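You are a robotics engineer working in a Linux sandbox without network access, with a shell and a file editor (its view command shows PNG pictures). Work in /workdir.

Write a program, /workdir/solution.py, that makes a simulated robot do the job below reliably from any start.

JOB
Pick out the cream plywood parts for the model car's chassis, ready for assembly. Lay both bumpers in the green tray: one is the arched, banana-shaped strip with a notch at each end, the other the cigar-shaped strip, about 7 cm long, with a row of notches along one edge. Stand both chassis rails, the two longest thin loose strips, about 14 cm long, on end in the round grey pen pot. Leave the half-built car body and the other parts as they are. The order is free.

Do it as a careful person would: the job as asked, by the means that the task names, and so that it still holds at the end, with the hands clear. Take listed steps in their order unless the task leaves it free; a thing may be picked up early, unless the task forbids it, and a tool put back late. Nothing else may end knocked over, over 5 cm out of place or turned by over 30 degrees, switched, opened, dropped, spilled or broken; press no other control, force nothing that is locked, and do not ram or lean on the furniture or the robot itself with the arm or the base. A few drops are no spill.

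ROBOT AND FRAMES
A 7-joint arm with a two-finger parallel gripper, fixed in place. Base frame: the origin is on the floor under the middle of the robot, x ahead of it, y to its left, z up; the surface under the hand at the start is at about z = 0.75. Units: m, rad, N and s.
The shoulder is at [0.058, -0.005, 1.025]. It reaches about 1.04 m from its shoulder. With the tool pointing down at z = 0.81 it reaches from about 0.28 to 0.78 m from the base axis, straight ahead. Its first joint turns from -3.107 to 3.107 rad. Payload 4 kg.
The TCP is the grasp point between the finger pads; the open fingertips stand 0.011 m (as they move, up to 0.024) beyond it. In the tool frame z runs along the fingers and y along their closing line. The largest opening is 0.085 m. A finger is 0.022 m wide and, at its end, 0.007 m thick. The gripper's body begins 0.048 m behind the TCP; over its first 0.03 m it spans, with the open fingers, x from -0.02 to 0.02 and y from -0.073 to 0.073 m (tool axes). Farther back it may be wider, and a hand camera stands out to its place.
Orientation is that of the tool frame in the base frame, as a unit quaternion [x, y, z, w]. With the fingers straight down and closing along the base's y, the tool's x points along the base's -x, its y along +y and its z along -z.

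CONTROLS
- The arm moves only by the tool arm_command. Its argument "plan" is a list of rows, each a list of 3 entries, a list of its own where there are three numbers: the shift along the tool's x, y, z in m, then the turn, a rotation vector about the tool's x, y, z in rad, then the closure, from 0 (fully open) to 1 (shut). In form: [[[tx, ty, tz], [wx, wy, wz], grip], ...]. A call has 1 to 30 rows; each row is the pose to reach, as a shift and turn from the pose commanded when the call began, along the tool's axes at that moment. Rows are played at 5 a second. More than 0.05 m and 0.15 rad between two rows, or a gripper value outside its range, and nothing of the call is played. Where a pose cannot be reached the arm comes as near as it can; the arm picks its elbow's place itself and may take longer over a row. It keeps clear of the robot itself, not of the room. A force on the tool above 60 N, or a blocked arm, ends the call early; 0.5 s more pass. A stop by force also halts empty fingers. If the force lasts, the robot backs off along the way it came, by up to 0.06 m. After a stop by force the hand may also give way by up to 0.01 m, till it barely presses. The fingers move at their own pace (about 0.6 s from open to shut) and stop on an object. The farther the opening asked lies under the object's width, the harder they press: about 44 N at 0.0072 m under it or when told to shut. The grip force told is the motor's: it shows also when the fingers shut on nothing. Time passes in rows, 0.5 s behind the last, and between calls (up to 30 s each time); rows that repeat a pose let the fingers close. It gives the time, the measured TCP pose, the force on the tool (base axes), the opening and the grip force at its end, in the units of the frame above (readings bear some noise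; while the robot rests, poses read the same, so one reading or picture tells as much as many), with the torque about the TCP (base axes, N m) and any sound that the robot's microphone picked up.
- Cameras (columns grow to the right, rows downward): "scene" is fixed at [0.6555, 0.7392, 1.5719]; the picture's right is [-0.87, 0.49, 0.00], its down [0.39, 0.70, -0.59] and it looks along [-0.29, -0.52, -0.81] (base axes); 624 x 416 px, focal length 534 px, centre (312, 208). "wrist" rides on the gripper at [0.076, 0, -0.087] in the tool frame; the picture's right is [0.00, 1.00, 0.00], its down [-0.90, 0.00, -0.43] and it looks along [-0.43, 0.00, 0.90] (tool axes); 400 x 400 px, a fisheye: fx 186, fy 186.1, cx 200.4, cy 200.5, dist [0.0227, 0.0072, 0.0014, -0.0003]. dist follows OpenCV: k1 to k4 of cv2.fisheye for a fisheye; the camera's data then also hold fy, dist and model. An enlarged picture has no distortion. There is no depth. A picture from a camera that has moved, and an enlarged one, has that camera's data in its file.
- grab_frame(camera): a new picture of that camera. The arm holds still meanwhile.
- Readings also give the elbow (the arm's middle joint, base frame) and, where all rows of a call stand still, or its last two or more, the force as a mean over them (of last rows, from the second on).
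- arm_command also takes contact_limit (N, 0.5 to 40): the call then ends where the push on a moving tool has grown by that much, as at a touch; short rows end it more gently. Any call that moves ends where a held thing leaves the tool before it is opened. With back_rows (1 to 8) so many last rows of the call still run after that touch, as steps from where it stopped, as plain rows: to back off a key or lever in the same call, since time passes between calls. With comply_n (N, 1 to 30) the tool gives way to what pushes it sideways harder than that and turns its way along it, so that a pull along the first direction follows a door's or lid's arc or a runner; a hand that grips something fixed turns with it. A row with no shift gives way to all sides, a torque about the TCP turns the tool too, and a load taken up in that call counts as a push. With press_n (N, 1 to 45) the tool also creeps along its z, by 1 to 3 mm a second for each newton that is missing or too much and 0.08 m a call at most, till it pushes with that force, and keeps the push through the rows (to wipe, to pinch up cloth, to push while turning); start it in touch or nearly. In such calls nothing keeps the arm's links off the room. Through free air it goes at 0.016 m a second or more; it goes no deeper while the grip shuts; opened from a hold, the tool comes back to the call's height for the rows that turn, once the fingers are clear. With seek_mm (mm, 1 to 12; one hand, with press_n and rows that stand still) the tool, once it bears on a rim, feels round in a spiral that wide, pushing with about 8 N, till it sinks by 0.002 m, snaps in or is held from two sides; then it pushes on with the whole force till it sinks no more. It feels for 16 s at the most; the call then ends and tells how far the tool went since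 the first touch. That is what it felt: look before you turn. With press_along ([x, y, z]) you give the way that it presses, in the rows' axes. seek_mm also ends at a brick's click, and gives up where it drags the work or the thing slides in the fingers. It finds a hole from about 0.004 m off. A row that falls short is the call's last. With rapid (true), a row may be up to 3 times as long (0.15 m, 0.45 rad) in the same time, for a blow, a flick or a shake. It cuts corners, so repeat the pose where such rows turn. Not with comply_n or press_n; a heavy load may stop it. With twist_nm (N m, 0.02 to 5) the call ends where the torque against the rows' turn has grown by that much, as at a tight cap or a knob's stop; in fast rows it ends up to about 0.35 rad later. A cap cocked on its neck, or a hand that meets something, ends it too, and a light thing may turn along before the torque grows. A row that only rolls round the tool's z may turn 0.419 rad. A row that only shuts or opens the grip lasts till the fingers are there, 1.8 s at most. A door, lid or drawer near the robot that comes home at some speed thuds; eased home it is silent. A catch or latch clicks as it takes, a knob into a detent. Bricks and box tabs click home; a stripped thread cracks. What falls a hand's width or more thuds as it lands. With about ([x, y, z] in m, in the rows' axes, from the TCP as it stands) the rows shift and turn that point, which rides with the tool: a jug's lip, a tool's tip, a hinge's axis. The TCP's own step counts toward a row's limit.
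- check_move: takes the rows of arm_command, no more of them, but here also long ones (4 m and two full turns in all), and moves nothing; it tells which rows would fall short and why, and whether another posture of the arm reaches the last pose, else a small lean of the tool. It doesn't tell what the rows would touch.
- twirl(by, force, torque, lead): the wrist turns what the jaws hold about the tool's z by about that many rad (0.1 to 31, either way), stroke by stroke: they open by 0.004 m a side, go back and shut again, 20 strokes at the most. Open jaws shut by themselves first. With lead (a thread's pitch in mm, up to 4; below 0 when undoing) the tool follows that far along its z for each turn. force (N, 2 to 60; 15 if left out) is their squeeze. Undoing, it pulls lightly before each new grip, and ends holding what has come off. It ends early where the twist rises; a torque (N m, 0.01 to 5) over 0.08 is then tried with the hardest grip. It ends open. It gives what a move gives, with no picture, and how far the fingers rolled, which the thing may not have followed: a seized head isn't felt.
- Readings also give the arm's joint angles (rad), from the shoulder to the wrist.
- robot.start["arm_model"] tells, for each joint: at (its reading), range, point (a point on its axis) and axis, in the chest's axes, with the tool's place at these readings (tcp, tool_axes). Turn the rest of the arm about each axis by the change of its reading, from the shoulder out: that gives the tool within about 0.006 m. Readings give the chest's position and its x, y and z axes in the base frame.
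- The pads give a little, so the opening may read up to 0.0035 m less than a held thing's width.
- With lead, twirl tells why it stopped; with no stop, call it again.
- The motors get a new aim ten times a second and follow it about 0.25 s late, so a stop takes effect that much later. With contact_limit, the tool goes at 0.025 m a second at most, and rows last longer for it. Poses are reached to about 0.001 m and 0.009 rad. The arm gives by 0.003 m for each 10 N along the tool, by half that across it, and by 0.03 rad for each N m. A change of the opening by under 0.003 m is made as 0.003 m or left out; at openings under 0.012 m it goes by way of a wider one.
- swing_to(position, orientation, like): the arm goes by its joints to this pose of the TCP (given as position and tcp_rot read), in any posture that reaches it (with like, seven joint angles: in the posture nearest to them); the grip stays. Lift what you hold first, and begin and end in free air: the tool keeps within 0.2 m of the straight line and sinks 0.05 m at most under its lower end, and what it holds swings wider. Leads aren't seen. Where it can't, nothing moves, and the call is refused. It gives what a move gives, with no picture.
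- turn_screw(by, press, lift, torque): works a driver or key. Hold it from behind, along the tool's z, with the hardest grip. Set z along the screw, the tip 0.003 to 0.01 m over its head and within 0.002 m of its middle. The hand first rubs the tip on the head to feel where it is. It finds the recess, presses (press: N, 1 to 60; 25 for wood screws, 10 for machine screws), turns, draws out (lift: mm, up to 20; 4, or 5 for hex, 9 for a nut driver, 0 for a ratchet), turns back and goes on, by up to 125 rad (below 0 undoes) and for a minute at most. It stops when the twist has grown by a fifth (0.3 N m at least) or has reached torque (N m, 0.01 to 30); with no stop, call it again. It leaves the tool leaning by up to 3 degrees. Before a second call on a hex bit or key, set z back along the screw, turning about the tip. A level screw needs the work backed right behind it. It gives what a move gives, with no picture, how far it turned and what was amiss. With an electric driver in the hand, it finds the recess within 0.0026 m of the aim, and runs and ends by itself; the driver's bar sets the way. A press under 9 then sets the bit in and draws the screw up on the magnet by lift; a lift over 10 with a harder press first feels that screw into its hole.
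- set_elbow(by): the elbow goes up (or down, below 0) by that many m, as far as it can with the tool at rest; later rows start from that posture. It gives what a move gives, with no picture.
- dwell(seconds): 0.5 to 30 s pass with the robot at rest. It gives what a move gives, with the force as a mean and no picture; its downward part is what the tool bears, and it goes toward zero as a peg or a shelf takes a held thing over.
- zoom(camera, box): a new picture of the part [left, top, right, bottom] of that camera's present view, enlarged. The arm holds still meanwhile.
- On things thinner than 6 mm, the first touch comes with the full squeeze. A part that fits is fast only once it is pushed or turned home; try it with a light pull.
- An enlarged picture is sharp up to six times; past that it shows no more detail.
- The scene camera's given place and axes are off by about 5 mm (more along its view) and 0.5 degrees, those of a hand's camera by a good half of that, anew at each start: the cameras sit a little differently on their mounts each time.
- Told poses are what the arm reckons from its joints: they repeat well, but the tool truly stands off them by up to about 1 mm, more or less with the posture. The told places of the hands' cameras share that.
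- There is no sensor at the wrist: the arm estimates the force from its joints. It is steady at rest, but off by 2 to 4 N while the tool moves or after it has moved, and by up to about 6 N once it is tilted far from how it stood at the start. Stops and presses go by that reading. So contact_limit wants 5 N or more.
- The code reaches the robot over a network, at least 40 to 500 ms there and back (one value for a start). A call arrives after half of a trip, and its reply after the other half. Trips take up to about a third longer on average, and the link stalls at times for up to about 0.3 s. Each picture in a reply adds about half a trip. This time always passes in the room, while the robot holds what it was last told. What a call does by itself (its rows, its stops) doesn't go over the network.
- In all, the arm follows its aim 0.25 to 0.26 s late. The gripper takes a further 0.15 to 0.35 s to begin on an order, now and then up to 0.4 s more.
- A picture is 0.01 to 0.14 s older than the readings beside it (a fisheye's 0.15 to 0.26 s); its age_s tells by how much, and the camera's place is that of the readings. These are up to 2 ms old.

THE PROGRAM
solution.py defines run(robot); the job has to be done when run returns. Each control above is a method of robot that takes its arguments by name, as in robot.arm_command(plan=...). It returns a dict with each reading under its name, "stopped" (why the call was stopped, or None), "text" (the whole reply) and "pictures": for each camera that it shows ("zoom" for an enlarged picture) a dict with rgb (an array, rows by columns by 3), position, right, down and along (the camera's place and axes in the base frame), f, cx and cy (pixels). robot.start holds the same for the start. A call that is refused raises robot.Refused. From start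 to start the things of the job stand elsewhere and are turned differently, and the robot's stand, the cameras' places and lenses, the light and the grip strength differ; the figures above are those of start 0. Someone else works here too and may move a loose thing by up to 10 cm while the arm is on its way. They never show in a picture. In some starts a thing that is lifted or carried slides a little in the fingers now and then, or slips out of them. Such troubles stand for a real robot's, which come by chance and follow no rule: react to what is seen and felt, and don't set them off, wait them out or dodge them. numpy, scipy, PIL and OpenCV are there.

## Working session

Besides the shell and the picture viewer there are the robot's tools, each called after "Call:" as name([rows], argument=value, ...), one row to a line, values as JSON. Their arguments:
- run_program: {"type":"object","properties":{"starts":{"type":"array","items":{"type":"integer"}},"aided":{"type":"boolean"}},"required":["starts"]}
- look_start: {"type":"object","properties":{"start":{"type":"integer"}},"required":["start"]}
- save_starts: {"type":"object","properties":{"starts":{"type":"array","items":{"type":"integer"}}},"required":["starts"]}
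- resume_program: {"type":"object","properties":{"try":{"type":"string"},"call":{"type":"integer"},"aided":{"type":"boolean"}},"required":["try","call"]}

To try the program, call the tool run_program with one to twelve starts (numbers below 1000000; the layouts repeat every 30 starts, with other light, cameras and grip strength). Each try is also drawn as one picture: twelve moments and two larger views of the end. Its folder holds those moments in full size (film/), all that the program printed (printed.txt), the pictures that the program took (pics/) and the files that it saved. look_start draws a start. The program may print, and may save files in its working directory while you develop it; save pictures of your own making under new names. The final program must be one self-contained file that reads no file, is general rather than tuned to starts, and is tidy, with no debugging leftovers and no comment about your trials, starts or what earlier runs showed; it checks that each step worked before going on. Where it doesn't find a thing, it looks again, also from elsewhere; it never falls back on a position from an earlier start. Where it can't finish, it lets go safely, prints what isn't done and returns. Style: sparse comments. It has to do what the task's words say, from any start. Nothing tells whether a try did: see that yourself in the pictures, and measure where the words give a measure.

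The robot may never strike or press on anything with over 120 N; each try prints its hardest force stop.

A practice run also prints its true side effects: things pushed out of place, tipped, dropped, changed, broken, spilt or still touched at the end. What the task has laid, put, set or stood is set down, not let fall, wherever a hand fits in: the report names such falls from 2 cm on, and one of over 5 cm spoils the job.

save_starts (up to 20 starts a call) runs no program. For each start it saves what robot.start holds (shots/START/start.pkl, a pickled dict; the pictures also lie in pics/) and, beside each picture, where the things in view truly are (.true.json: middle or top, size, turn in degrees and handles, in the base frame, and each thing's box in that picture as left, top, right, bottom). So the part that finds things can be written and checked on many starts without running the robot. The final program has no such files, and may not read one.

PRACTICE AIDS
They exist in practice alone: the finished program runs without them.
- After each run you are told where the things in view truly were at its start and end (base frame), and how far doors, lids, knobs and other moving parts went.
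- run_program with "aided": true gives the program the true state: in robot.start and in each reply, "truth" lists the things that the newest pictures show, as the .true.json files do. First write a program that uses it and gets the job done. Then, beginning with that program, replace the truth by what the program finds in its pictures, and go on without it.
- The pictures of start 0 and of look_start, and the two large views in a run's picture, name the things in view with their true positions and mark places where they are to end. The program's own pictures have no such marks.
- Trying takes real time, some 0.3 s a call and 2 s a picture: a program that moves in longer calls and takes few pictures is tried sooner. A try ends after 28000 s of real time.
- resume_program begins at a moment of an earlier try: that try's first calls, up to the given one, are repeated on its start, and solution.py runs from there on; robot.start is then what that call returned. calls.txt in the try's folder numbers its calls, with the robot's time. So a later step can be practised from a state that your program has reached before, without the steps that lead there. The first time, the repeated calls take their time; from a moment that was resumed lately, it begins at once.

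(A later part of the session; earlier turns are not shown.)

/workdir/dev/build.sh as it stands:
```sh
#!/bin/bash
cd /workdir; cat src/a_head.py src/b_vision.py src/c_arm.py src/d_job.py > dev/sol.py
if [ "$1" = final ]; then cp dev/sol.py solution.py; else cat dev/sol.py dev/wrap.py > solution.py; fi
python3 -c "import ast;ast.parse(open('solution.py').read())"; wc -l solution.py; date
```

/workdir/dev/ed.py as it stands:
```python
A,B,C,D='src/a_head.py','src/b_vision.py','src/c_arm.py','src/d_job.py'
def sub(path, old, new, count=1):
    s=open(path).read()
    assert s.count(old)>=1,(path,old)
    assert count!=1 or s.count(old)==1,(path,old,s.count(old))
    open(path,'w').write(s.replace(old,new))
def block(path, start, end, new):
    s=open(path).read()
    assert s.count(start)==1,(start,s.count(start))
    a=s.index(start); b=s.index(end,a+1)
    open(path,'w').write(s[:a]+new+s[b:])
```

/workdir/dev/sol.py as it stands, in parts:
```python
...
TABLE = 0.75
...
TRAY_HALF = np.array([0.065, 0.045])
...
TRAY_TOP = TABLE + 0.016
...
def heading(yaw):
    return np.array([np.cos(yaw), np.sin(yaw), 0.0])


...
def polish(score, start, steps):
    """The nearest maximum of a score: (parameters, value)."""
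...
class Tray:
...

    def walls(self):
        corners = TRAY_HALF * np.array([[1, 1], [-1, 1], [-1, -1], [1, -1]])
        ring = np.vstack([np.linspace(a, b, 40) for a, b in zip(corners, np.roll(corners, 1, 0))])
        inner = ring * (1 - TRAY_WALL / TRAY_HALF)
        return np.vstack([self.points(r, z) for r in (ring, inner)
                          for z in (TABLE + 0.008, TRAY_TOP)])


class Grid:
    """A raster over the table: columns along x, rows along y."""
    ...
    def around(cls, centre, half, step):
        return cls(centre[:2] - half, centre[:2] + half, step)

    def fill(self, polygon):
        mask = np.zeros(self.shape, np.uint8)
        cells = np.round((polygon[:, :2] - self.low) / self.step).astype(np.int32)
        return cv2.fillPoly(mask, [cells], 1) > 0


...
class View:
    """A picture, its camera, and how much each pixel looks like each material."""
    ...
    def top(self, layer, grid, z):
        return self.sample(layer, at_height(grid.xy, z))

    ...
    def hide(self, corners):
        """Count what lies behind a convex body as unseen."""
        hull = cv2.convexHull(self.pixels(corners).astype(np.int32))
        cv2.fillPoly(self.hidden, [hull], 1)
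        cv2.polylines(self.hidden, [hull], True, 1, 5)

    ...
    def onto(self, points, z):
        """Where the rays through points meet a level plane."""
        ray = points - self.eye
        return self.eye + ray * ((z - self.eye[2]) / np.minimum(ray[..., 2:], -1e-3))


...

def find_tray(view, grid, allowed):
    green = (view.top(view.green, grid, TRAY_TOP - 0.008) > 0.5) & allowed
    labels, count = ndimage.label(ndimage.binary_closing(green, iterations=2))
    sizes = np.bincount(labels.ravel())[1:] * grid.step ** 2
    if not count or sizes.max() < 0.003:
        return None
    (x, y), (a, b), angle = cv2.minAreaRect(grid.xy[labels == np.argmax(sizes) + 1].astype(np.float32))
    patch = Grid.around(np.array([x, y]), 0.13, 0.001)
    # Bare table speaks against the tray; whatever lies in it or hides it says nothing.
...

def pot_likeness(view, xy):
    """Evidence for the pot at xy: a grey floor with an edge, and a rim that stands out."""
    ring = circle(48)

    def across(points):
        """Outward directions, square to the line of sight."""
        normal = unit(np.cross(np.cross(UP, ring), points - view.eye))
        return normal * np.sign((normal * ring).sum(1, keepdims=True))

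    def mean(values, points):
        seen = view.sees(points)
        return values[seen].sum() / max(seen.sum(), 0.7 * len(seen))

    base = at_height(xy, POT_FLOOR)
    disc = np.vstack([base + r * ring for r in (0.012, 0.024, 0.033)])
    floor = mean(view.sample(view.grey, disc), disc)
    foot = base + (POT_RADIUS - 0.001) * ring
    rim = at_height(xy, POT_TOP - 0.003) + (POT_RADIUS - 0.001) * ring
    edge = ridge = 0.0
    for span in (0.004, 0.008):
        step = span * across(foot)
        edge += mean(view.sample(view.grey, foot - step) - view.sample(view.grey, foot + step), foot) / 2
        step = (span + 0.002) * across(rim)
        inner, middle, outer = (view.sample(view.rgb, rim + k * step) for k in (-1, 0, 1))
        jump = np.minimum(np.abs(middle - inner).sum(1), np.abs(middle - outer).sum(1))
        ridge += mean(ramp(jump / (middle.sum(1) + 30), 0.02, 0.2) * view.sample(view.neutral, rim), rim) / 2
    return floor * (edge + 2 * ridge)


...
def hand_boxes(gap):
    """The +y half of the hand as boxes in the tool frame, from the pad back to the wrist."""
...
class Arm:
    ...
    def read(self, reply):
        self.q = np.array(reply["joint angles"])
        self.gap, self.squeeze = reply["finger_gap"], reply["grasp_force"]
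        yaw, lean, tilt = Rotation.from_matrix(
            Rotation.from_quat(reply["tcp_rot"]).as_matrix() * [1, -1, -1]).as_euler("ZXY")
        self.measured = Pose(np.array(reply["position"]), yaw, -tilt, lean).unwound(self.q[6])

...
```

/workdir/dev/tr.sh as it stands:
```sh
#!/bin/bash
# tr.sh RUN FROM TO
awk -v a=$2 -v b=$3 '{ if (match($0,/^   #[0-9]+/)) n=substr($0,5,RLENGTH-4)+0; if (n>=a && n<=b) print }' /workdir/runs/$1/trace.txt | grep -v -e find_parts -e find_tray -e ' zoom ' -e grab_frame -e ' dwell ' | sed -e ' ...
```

View /workdir/dev/o.png

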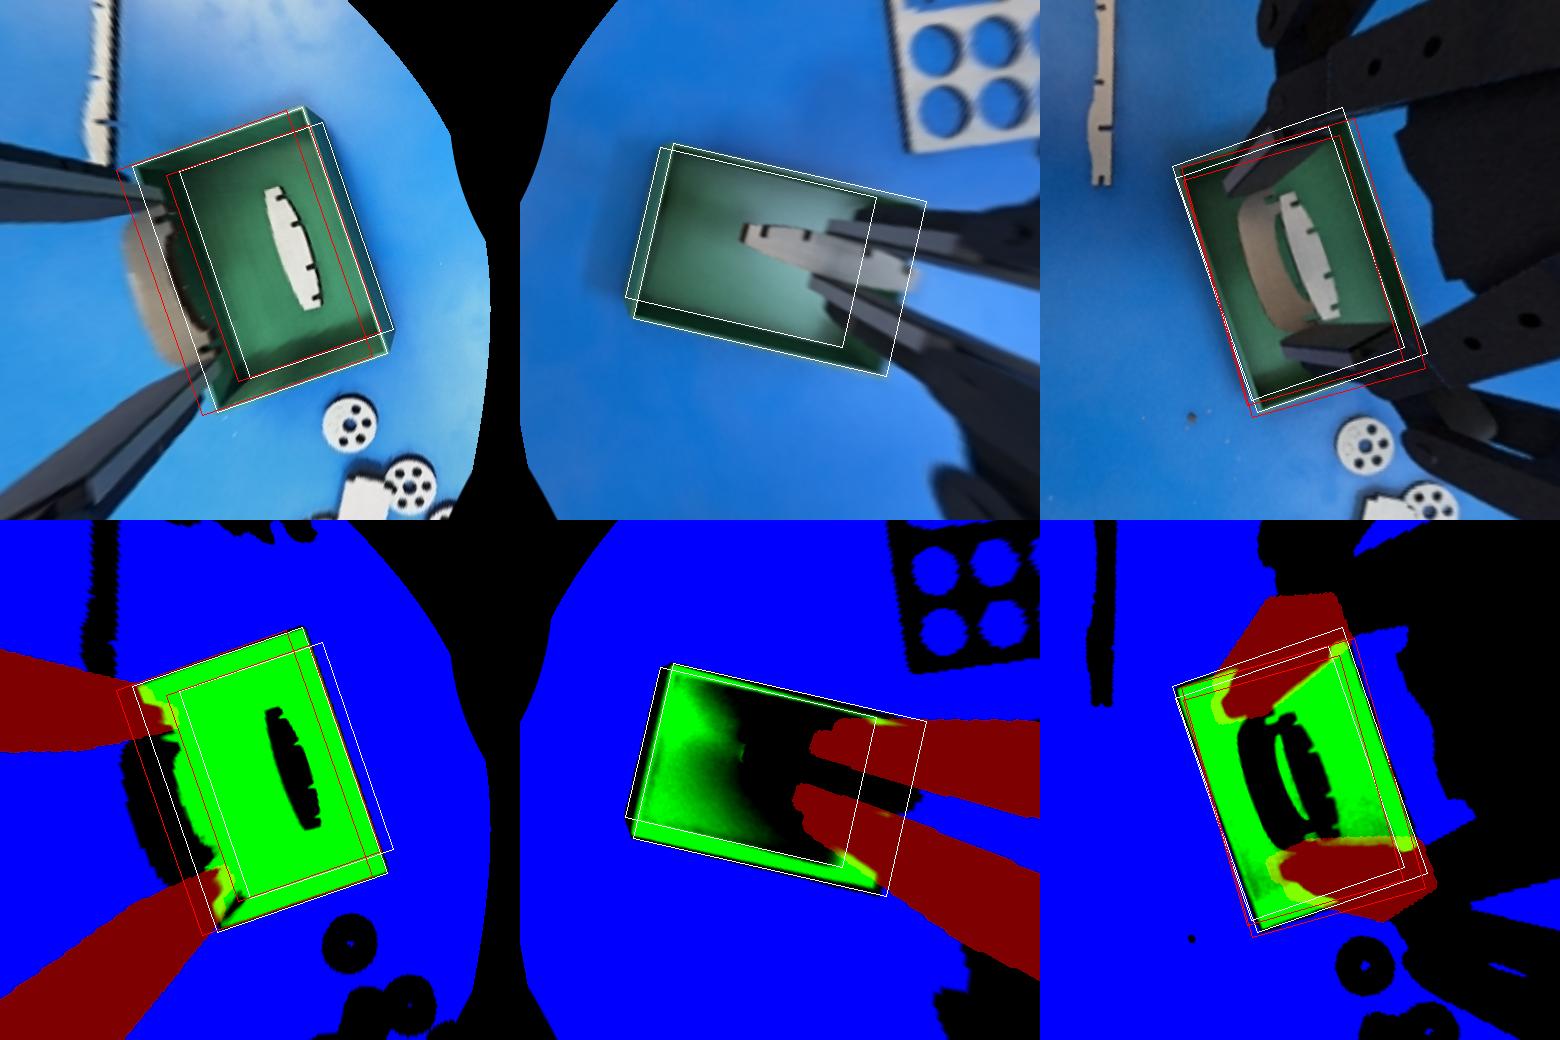

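```bash
cd /workdir; python3 - <<'E'
import sys; sys.path.insert(0,'dev')
from ed import *
s=open(B).read()
a=s.index("def find_tray("); b=s.index("def pot_likeness(")
s=s[:a]+'''def tray_layers(view, patch):
    """Green speaks for the tray and bare table against it; whatever hides it says nothing."""
    green = view.top(view.green, patch, TRAY_TOP) > 0.5
    return green, (view.top(view.bare * (1 - view.hidden), patch, TRAY_TOP) > 0.5) & ~green


def silhouette(view, patch, tray, grown):
    corners = tray.corners(grown)
    points = np.vstack([tray.points(corners, TRAY_TOP), view.onto(tray.points(corners, TABLE), TRAY_TOP)])
    return patch.fill(cv2.convexHull(points[:, :2].astype(np.float32))[:, 0])


def tray_misfit(view, tray):
    """Under 1 where a picture bears out a tray's place. Its outer walls may mirror the table."""
    patch = Grid.around(tray.centre, 0.13, 0.001)
    green, bare = tray_layers(view, patch)
    core = patch.fill(tray.points(tray.corners(-0.003), TRAY_TOP))
    fringe = silhouette(view, patch, tray, 0.011) & ~silhouette(view, patch, tray, 0.003)
    return bare[core].mean(), green[fringe].mean(), green[core].mean()


def find_tray(view, grid, allowed):
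    green = (view.top(view.green, grid, TRAY_TOP - 0.008) > 0.5) & allowed
    labels, count = ndimage.label(ndimage.binary_closing(green, iterations=2))
    sizes = np.bincount(labels.ravel())[1:] * grid.step ** 2
    if not count or sizes.max() < 0.003:
        return None
    (x, y), (a, b), angle = cv2.minAreaRect(grid.xy[labels == np.argmax(sizes) + 1].astype(np.float32))
    patch = Grid.around(np.array([x, y]), 0.13, 0.001)
    green, bare = tray_layers(view, patch)

    def score(v):
        masks = (silhouette(view, patch, Tray(v[:2], v[2]), grown) for grown in (-0.002, 0, 0.002))
        return sum(green[mask].sum() - bare[mask].sum() for mask in masks) / 3e4

    yaw = np.radians(angle) + (np.pi / 2 if b > a else 0)
    v, _ = max((polish(score, [x, y, yaw + k * np.pi / 2], [0.006, 0.006, 0.08]) for k in (0, 1)),
               key=lambda result: result[1])
    return Tray(v[:2], v[2])


'''+s[b:]
open(B,'w').write(s)
sub(A,"""    def walls(self):
        corners = TRAY_HALF * np.array([[1, 1], [-1, 1], [-1, -1], [1, -1]])
""","""    @staticmethod
    def corners(grown=0.0):
        return (TRAY_HALF + grown) * np.array([[1, 1], [-1, 1], [-1, -1], [1, -1]])

    def walls(self):
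        corners = self.corners()
""")
E
dev/build.sh final; cat > dev/t34.py <<'E'
import sys,pickle; sys.path.insert(0,'/workdir/dev')
from sol import *
np.set_printoptions(precision=3,suppress=True,linewidth=160)
S=pickle.load(open('dev/trayset.pkl','rb')); rng=np.random.default_rng(0)
res={d:[] for d in (0,0.003,0.006,0.009,0.012,0.02)}
for o in S:
    v=View(o['pic'],o['R']@o['off'],o['R'])
    for box,side in product(hand_boxes(o['gap'])[:2],(1,-1)):
        v.hide(o['p']+np.array(list(product(*box.T)))*[1,side,1]@o['R'].T)
    for d in res:
        for k in range(4 if d else 1):
            res[d].append(tray_misfit(v,Tray(np.array(o['truth']['centre'][:2])+d*heading(rng.uniform(0,7))[:2],np.radians(o['truth']['yaw']))))
for d,r in res.items():
    r=np.array(r); print(d,'bare',np.percentile(r[:,0],[0,10,50,90,100]),'fringe',np.percentile(r[:,1],[0,10,50,90,100]),'core',np.percentile(r[:,2],[0,10,50]),[round(np.mean((r[:,0]<a)&(r[:,1]<b)),2) for a,b in ((0.015,0.04),(0.025,0.06),(0.04,0.08))])
E
python3 dev/t34.py; cat dev/t23.py | head -30; python3 dev/t23.py $(ls runs | grep -E '^0(1[2-9]|2[0-6])') 2>&1 | tail -40
```

```text
1646 solution.py
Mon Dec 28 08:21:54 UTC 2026
0 bare [0.    0.    0.    0.    0.021] fringe [0. 0. 0. 0. 0.] core [0.295 0.526 0.568] [np.float64(0.99), np.float64(1.0), np.float64(1.0)]
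0.003 bare [0.    0.    0.    0.009 0.035] fringe [0.    0.    0.    0.    0.023] core [0.266 0.509 0.564] [np.float64(0.98), np.float64(0.99), np.float64(1.0)]
0.006 bare [0.    0.003 0.016 0.035 0.055] fringe [0.    0.    0.009 0.049 0.148] core [0.241 0.483 0.539] [np.float64(0.44), np.float64(0.72), np.float64(0.94)]
0.009 bare [0.    0.016 0.042 0.063 0.087] fringe [0.    0.012 0.062 0.122 0.181] core [0.217 0.454 0.518] [np.float64(0.05), np.float64(0.15), np.float64(0.36)]
0.012 bare [0.    0.029 0.069 0.097 0.12 ] fringe [0.    0.051 0.132 0.202 0.299] core [0.18  0.424 0.494] [np.float64(0.01), np.float64(0.02), np.float64(0.07)]
0.02 bare [0.    0.071 0.144 0.196 0.227] fringe [0.    0.076 0.191 0.287 0.4  ] core [0.193 0.348 0.45 ] [np.float64(0.0), np.float64(0.0), np.float64(0.0)]
import pickle,sys,glob,numpy as np
for run in sys.argv[1:]:
    try: log=pickle.load(open(f'/workdir/runs/{run}/log.pkl','rb'))
    except Exception as e: print(run,e); continue
    for i,(n,kw,r) in enumerate(log):
        if isinstance(r,dict) and 'left the tool' in (r.get('stopped') or ''):
            print(run,i,'t',r['t'],'p',r['position'],'gap',r['finger_gap'],r['stopped'][:60], '| sound:', [l for l in r['text'].split('\n') if 'sound' in l.lower() or 'thud' in l.lower()])
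            seen={}
            for j in range(i,min(i+40,len(log))):
                rr=log[j][2]
                if isinstance(rr,dict) and 'truth' in rr:
                    for t in rr['truth']:
                        if 'rail' in t['name'] or 'bumper' in t['name']:
                            s=(t['name'],tuple(np.round(t['centre'],2)))
                            if s not in seen: seen[s]=j
            print('    ',[(j,k[0][:9],[float(x) for x in k[1]]) for k,j in seen.items()])
013_start0 [Errno 2] No such file or directory: '/workdir/runs/013_start0/log.pkl'
014_start25 619 t 1147.1 p [0.0601, 0.4651, 0.9208] gap 0.0 stopped in row 17: the held thing left the tool; the command | sound: []
     [(619, 'front bum', [0.71, 0.11, 0.75]), (619, 'rear bump', [0.74, 0.14, 0.75]), (619, 'chassis r', [0.28, 0.57, 0.81]), (619, 'chassis r', [0.15, 0.48, 0.75])]
014_start25 721 t 1342.2 p [0.3029, 0.5634, 1.0277] gap 0.0008 stopped in row 11: the held thing left the tool; the command | sound: []
     [(721, 'front bum', [0.71, 0.11, 0.75]), (721, 'rear bump', [0.74, 0.14, 0.75]), (721, 'chassis r', [0.28, 0.57, 0.81]), (721, 'chassis r', [0.36, 0.65, 0.75])]
015_start25 [Errno 2] No such file or directory: '/workdir/runs/015_start25/log.pkl'
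016_start15 153 t 353.3 p [0.3059, 0.3791, 0.8855] gap 0.0003 stopped in row 10: the held thing left the tool; the command | sound: []
     [(153, 'front bum', [0.61, 0.21, 0.75]), (153, 'rear bump', [0.62, 0.26, 0.75]), (153, 'chassis r', [0.36, 0.29, 0.75]), (153, 'chassis r', [0.23, 0.64, 0.81]), (175, 'chassis r', [0.36, 0.3, 0.78]), (179, 'chassis r', [0.28, 0.66, 0.97]), (184, 'chassis r', [0.28, 0.66, 0.96]), (188, 'chassis r', [0.26, 0.65, 0.97]), (189, 'chassis r', [0.26, 0.65, 0.83]), (190, 'chassis r', [0.26, 0.65, 0.82]), (192, 'chassis r', [0.26, 0.66, 0.82])]
016_start25 35 t 102.3 p [0.5773, 0.4026, 0.7773] gap 0.0163 stopped in row 1: the held thing left the tool; the commande | sound: []
     [(35, 'front bum', [0.58, 0.4, 0.75]), (35, 'rear bump', [0.57, 0.44, 0.75]), (35, 'chassis r', [0.81, 0.02, 0.75]), (35, 'chassis r', [0.07, 0.44, 0.75]), (37, 'front bum', [0.58, 0.4, 0.78]), (41, 'front bum', [0.71, 0.1, 0.78]), (45, 'front bum', [0.71, 0.11, 0.78]), (46, 'front bum', [0.71, 0.11, 0.76]), (47, 'front bum', [0.71, 0.11, 0.75]), (71, 'rear bump', [0.57, 0.44, 0.78])]
017_start15 [Errno 2] No such file or directory: '/workdir/runs/017_start15/log.pkl'
019_start26 62 t 148.5 p [0.6133, 0.2944, 0.7835] gap 0.0 stopped in row 5: the held thing left the tool; the commande | sound: []
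     [(62, 'front bum', [0.62, 0.28, 0.75]), (62, 'rear bump', [0.57, 0.51, 0.75]), (62, 'chassis r', [0.56, 0.1, 0.75]), (62, 'chassis r', [0.43, 0.36, 0.75]), (89, 'rear bump', [0.57, 0.52, 0.75])]
019_start26 90 t 214.0 p [0.5836, 0.5162, 0.7945] gap 0.0 stopped in row 3: the held thing left the tool; the commande | sound: []
     [(90, 'front bum', [0.62, 0.28, 0.75]), (90, 'rear bump', [0.57, 0.52, 0.75]), (90, 'chassis r', [0.56, 0.1, 0.75]), (90, 'chassis r', [0.43, 0.36, 0.75]), (108, 'rear bump', [0.57, 0.52, 0.78]), (112, 'rear bump', [0.66, 0.3, 0.78]), (117, 'rear bump', [0.66, 0.3, 0.76]), (119, 'rear bump', [0.66, 0.3, 0.75])]
019_start26 147 t 333.4 p [0.3768, 0.4877, 0.9482] gap 0.0 stopped in row 20: the held thing left the tool; the command | sound: ['heard: thud']
     [(147, 'front bum', [0.62, 0.28, 0.75]), (147, 'rear bump', [0.66, 0.3, 0.75]), (147, 'chassis r', [0.4, 0.3, 0.75]), (147, 'chassis r', [0.43, 0.36, 0.75]), (170, 'chassis r', [0.43, 0.36, 0.78]), (174, 'chassis r', [0.28, 0.7, 0.96]), (178, 'chassis r', [0.25, 0.69, 0.97]), (179, 'chassis r', [0.25, 0.69, 0.83]), (180, 'chassis r', [0.25, 0.69, 0.82]), (182, 'chassis r', [0.24, 0.7, 0.81])]
019_start7 68 t 151.7 p [0.5482, 0.4806, 0.805] gap 0.0013 stopped in row 4: the held thing left the tool; the commande | sound: []
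     [(68, 'front bum', [0.6, 0.26, 0.75]), (68, 'rear bump', [0.53, 0.53, 0.75]), (68, 'chassis r', [0.42, 0.29, 0.75]), (68, 'chassis r', [0.09, 0.46, 0.75]), (104, 'rear bump', [0.53, 0.53, 0.78])]
020_start5 [Errno 2] No such file or directory: '/workdir/runs/020_start5/log.pkl'
021_start0 [Errno 2] No such file or directory: '/workdir/runs/021_start0/log.pkl'
023_start14 77 t 207.5 p [0.5685, 0.4335, 0.7723] gap 0.0589 stopped in row 1: the held thing left the tool; the commande | sound: []
     [(77, 'front bum', [0.54, 0.27, 0.75]), (77, 'rear bump', [0.57, 0.45, 0.75]), (77, 'chassis r', [0.78, 0.04, 0.75]), (77, 'chassis r', [0.16, 0.39, 0.75]), (102, 'rear bump', [0.57, 0.45, 0.78]), (106, 'rear bump', [0.54, 0.3, 0.83]), (107, 'rear bump', [0.53, 0.25, 0.78]), (112, 'rear bump', [0.53, 0.25, 0.76]), (113, 'rear bump', [0.53, 0.25, 0.75])]
023_start4 87 t 233.6 p [0.571, 0.4343, 0.7727] gap 0.058 stopped in row 1: the held thing left the tool; the commande | sound: []
     [(87, 'front bum', [0.63, 0.21, 0.75]), (87, 'rear bump', [0.57, 0.45, 0.75]), (87, 'chassis r', [0.41, 0.22, 0.75]), (87, 'chassis r', [0.45, 0.38, 0.75]), (112, 'rear bump', [0.57, 0.45, 0.78]), (116, 'rear bump', [0.6, 0.21, 0.78]), (121, 'rear bump', [0.6, 0.21, 0.76]), (122, 'rear bump', [0.6, 0.21, 0.75])]
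023_start4 161 t 379.8 p [0.3365, 0.4501, 0.8689] gap 0.0 stopped in row 13: the held thing left the tool; the command | sound: []
     [(161, 'front bum', [0.63, 0.21, 0.75]), (161, 'rear bump', [0.6, 0.21, 0.75]), (161, 'chassis r', [0.41, 0.22, 0.75]), (161, 'chassis r', [0.34, 0.47, 0.82]), (187, 'chassis r', [0.41, 0.22, 0.78]), (191, 'chassis r', [0.34, 0.29, 0.75])]
023_start4 191 t 431.6 p [0.4228, 0.234, 0.9058] gap 0.0 stopped in row 7: the held thing left the tool; the commande | sound: []
     [(191, 'front bum', [0.63, 0.21, 0.75]), (191, 'rear bump', [0.6, 0.21, 0.75]), (191, 'chassis r', [0.34, 0.29, 0.75]), (191, 'chassis r', [0.34, 0.47, 0.82]), (213, 'chassis r', [0.34, 0.29, 0.78]), (217, 'chassis r', [0.38, 0.43, 0.96]), (221, 'chassis r', [0.36, 0.44, 0.97]), (222, 'chassis r', [0.36, 0.45, 0.83]), (223, 'chassis r', [0.36, 0.45, 0.82]), (225, 'chassis r', [0.35, 0.45, 0.81])]
024_start18 168 t 331.0 p [0.5401, 0.1167, 0.974] gap 0.0 stopped in row 27: the held thing left the tool; the command | sound: ['heard: thud']
     [(168, 'front bum', [0.56, -0.37, 0.75]), (168, 'rear bump', [0.55, -0.34, 0.75]), (168, 'chassis r', [0.57, 0.06, 0.81]), (168, 'chassis r', [0.27, 0.38, 0.75]), (169, 'chassis r', [0.11, 0.41, 0.01])]
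024_start23 100 t 218.5 p [0.5131, -0.4303, 0.7789] gap 0.0576 stopped in row 5: the held thing left the tool; the commande | sound: []
     [(100, 'front bum', [0.52, -0.45, 0.75]), (100, 'rear bump', [0.52, -0.43, 0.75]), (100, 'chassis r', [0.36, -0.32, 0.75]), (100, 'chassis r', [0.36, -0.14, 0.75]), (131, 'chassis r', [0.36, -0.32, 0.78]), (135, 'chassis r', [0.59, 0.04, 0.96]), (139, 'chassis r', [0.58, 0.02, 0.97])]
024_start26 43 t 125.6 p [0.6324, 0.2862, 0.8256] gap 0.0121 stopped in row 11: the held thing left the tool; the command | sound: []
     [(43, 'front bum', [0.65, 0.33, 0.75]), (43, 'rear bump', [0.57, 0.51, 0.75]), (43, 'chassis r', [0.56, 0.1, 0.75]), (43, 'chassis r', [0.43, 0.36, 0.75]), (63, 'front bum', [0.65, 0.33, 0.78]), (64, 'front bum', [0.65, 0.32, 0.75])]
025_start56 165 t 346.0 p [0.2227, 0.7063, 0.8706] gap 0.0016 stopped in row 8: the held thing left the tool; the commande | sound: []
     [(165, 'front bum', [0.64, 0.29, 0.75]), (165, 'rear bump', [0.64, 0.32, 0.75]), (165, 'chassis r', [0.22, 0.69, 0.81]), (165, 'chassis r', [0.23, 0.69, 0.81])]
026_start43 126 t 269.9 p [0.353, 0.4528, 1.024] gap 0.0009 stopped in row 4: the held thing left the tool; the commande | sound: ['heard: thud']
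     [(126, 'front bum', [0.63, 0.24, 0.75]), (126, 'rear bump', [0.6, 0.24, 0.75]), (126, 'chassis r', [0.41, 0.35, 0.75]), (126, 'chassis r', [0.17, 0.61, 0.75]), (159, 'chassis r', [0.41, 0.35, 0.78]), (163, 'chassis r', [0.39, 0.44, 0.95]), (164, 'chassis r', [0.39, 0.45, 0.95])]
```

```bash
cd /workdir; dev/tr.sh 028_start112 70 96 170; cat > solution.py <<'E'
def run(robot):
    s = robot.start
    print(s.get('text', '')[:700])
    print(list(s))
    r = robot.grab_frame(camera='wrist')
    for t in r.get('truth', []):
        if 'bumper' in t['name']: print({k: v for k, v in t.items() if k != 'box'})
E
```

```text
 find_pot -> [[0.4225, 0.4247], 1.8729] (0.7s)
   #71 rows=4 t=176.6 p=[0.5715, 0.4397, 0.7987] gap=0.0708 g=0.1 q=[0.51, 0.96, -0.13, 1.23, -0.27, 0.75, -2.04]  
 confirm -> <banana c=[0.5717, 0.444, 0.753] yaw=-4.4 pitch=0.0 s=0.976> (0.1s)
   #74 rows=1 t=179.0 p=[0.5721, 0.4395, 0.7986] gap=0.0704 g=0.1 q=[0.51, 0.96, -0.13, 1.22, -0.27, 0.75, -2.04]  
 offset [0.7, -1.0, -0.4] [-0.002, 0.002, 0.0]
   #75 rows=6 t=180.7 p=[0.572, 0.4406, 0.7734] gap=0.0704 g=0.0 q=[0.51, 1.0, -0.13, 1.23, -0.28, 0.71, -2.03]  
   #76 rows=11 t=183.6 p=[0.5723, 0.4405, 0.7683] gap=0.0708 g=0.4 q=[0.51, 1.01, -0.13, 1.23, -0.28, 0.7, -2.02] STOP 11: the force on the tool changed by as much as was
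 touch -> -0.0007 (0.0s)
   #77 rows=1 t=184.3 p=[0.5721, 0.4392, 0.7696] gap=0.0704 g=0.1 q=[0.51, 1.0, -0.13, 1.24, -0.28, 0.7, -2.02]  
   #78 rows=1 t=185.5 p=[0.5723, 0.4397, 0.7704] gap=0.0628 g=18.2 q=[0.51, 1.0, -0.13, 1.24, -0.28, 0.7, -2.02]  
   #79 rows=1 t=186.3 p=[0.5723, 0.4397, 0.7704] gap=0.0628 g=18.1 q=[0.51, 1.0, -0.13, 1.24, -0.28, 0.7, -2.02]  
   #80 rows=4 t=187.7 p=[0.5718, 0.4398, 0.8003] gap=0.0628 g=18.5 q=[0.52, 0.96, -0.12, 1.23, -0.28, 0.75, -2.04]  
 fit_held -> <banana c=[0.573, 0.4443, 0.7833] yaw=-5.1 pitch=0.2 s=0.850> (0.8s)
 route -> [<Pose [0.5714, 0.4399, 0.8] [-94.4, -21.0, 0.0]>, <Pose [0.589, 0.3884, 0.8] [-78.8, -20.6, 0.0]>, <Pose [0.6066, 0.337, 0.8] [-63.3, -20.2, 0.0]>, <Pose [0.62
   #83 check every row is in reach
   #84 rows=11 t=193.9 p=[0.6246, 0.2848, 0.8019] gap=0.0628 g=18.2 q=[0.22, 1.13, -0.28, 0.84, -0.07, 1.32, -1.17]  
 fit_held -> <banana c=[0.6235, 0.2863, 0.7854] yaw=43.0 pitch=-0.2 s=0.998> (0.5s)
   #88 rows=1 t=197.2 p=[0.6198, 0.2916, 0.8018] gap=0.0628 g=18.0 q=[0.23, 1.12, -0.28, 0.85, -0.07, 1.31, -1.18]  
 offset [0.3, -0.1, -0.7] [0.002, -0.002, -0.001]
   #89 rows=5 t=198.8 p=[0.6198, 0.2915, 0.7792] gap=0.0628 g=17.9 q=[0.23, 1.15, -0.27, 0.86, -0.07, 1.27, -1.17]  
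   #90 rows=14 t=202.1 p=[0.6205, 0.2919, 0.7725] gap=0.0628 g=17.8 q=[0.23, 1.16, -0.27, 0.87, -0.07, 1.26, -1.16] STOP 13: the force on the tool changed by as much as w
 touch -> 0.0000 (0.0s)
   #91 rows=1 t=203.2 p=[0.6205, 0.2919, 0.7725] gap=0.072 g=0.1 q=[0.23, 1.16, -0.27, 0.87, -0.07, 1.26, -1.17]  
   #92 rows=3 t=204.4 p=[0.6201, 0.291, 0.8029] gap=0.072 g=0.0 q=[0.23, 1.12, -0.27, 0.86, -0.08, 1.31, -1.18]  
 lay -> True (0.0s)
   #93 rows=6 t=206.2 p=[0.6195, 0.2915, 0.955] gap=0.072 g=0.1 q=[0.26, 1.0, -0.26, 0.61, -0.1, 1.66, -1.25]  
   #94 rows=16 t=210.0 p=[0.5625, 0.2458, 0.9549] gap=0.072 g=0.0 q=[0.24, 0.7, -0.43, 1.2, 0.29, 1.3, -0.24]  
 find_pot -> [[0.4253, 0.4242], 1.4839] (0.7s)
```

Call:
resume_program(try="027_start112", call=93, aided=true)

```text
start 112: the program ran to its end; ended at 191 s after 1 calls; force stops 0; side effects: rear bumper is still touched; picture: runs/031_start112/film.png
truly, at the start (base frame, m): front bumper middle [0.577, 0.403, 0.751], turned 33.0 degrees; parts tray top [0.636, 0.273, 0.751], turned -139.0 degrees; rear bumper middle [0.571, 0.444, 0.751], turned -4.0 degrees; chassis rail middle [0.589, -0.083, 0.751], turned -2.0 degrees; pen pot middle [0.425, 0.422, 0.799], turned 146.0 degrees; chassis rail middle [0.368, 0.201, 0.751], turned -77.0 degrees
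truly, at the end (base frame, m): front bumper middle [0.632, 0.279, 0.753], turned 41.0 degrees; parts tray top [0.636, 0.273, 0.751], turned -139.0 degrees; rear bumper middle [0.65, 0.257, 0.936], turned 42.0 degrees; chassis rail middle [0.589, -0.083, 0.751], turned -2.0 degrees; pen pot middle [0.425, 0.422, 0.799], turned 146.0 degrees; chassis rail middle [0.368, 0.201, 0.751], turned -77.0 degrees; parts tray middle [0.636, 0.273, 0.758], turned -139.0 degrees; spoked wheel middle [0.697, 0.369, 0.751], turned 51.0 degrees; spoked wheel middle [0.731, 0.405, 0.751], turned 55.0 degrees; floor plate middle [0.704, 0.423, 0.754], turned -78.0 degrees; seat side middle [0.684, 0.435, 0.751], turned -23.0 degrees; spoked wheel middle [0.727, 0.445, 0.751], turned 39.0 degrees; spoked wheel middle [0.756, 0.432, 0.751], turned 1.0 degrees; cross brace middle [0.713, 0.488, 0.753], turned -60.0 degrees; hub disc middle [0.636, 0.497, 0.751], turned 15.0 degrees; cross strip middle [0.717, 0.498, 0.758], turned -63.0 degrees
t: 190.4
position: [0.6497, 0.2575, 0.9548]
tcp_rot: [0.902, -0.411, -0.119, -0.054]
ft_force: [0.8, -0.6, -0.6]
wrist_torque: [0.07, 0.02, -0.13]
finger_gap: 0.0628
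grasp_force: 19.1
joint angles: [0.243, 1.028, -0.229, 0.527, -0.054, 1.689, -1.229]
elbow: [0.4099, 0.081, 1.243]
joints allow a turn about the tool's z of: [1.92, -4.538]
chest position: [-0.0, -0.0001, 1.025]
chest axes: [[1.0, 0.0, 0.0], [0.0, 1.0, 0.0], [0.0, 0.0, 1.0]]
['stopped', 'text', 't', 'position', 'tcp_rot', 'ft_force', 'wrist_torque', 'finger_gap', 'grasp_force', 'joint angles', 'elbow', "joints allow a turn about the tool's z of", 'chest position', 'chest axes', 'truth', 'pictures', 'arm_model']
{'name': 'front bumper', 'centre': [0.632, 0.279, 0.753], 'size': [0.071, 0.016, 0.003], 'yaw': 41.0, 'tilt': 0, 'foot_top_z': [0.752, 0.755]}
{'name': 'rear bumper', 'centre': [0.65, 0.257, 0.936], 'size': [0.063, 0.021, 0.003], 'yaw': 42.0, 'tilt': 3, 'foot_top_z': [0.933, 0.938]}
```

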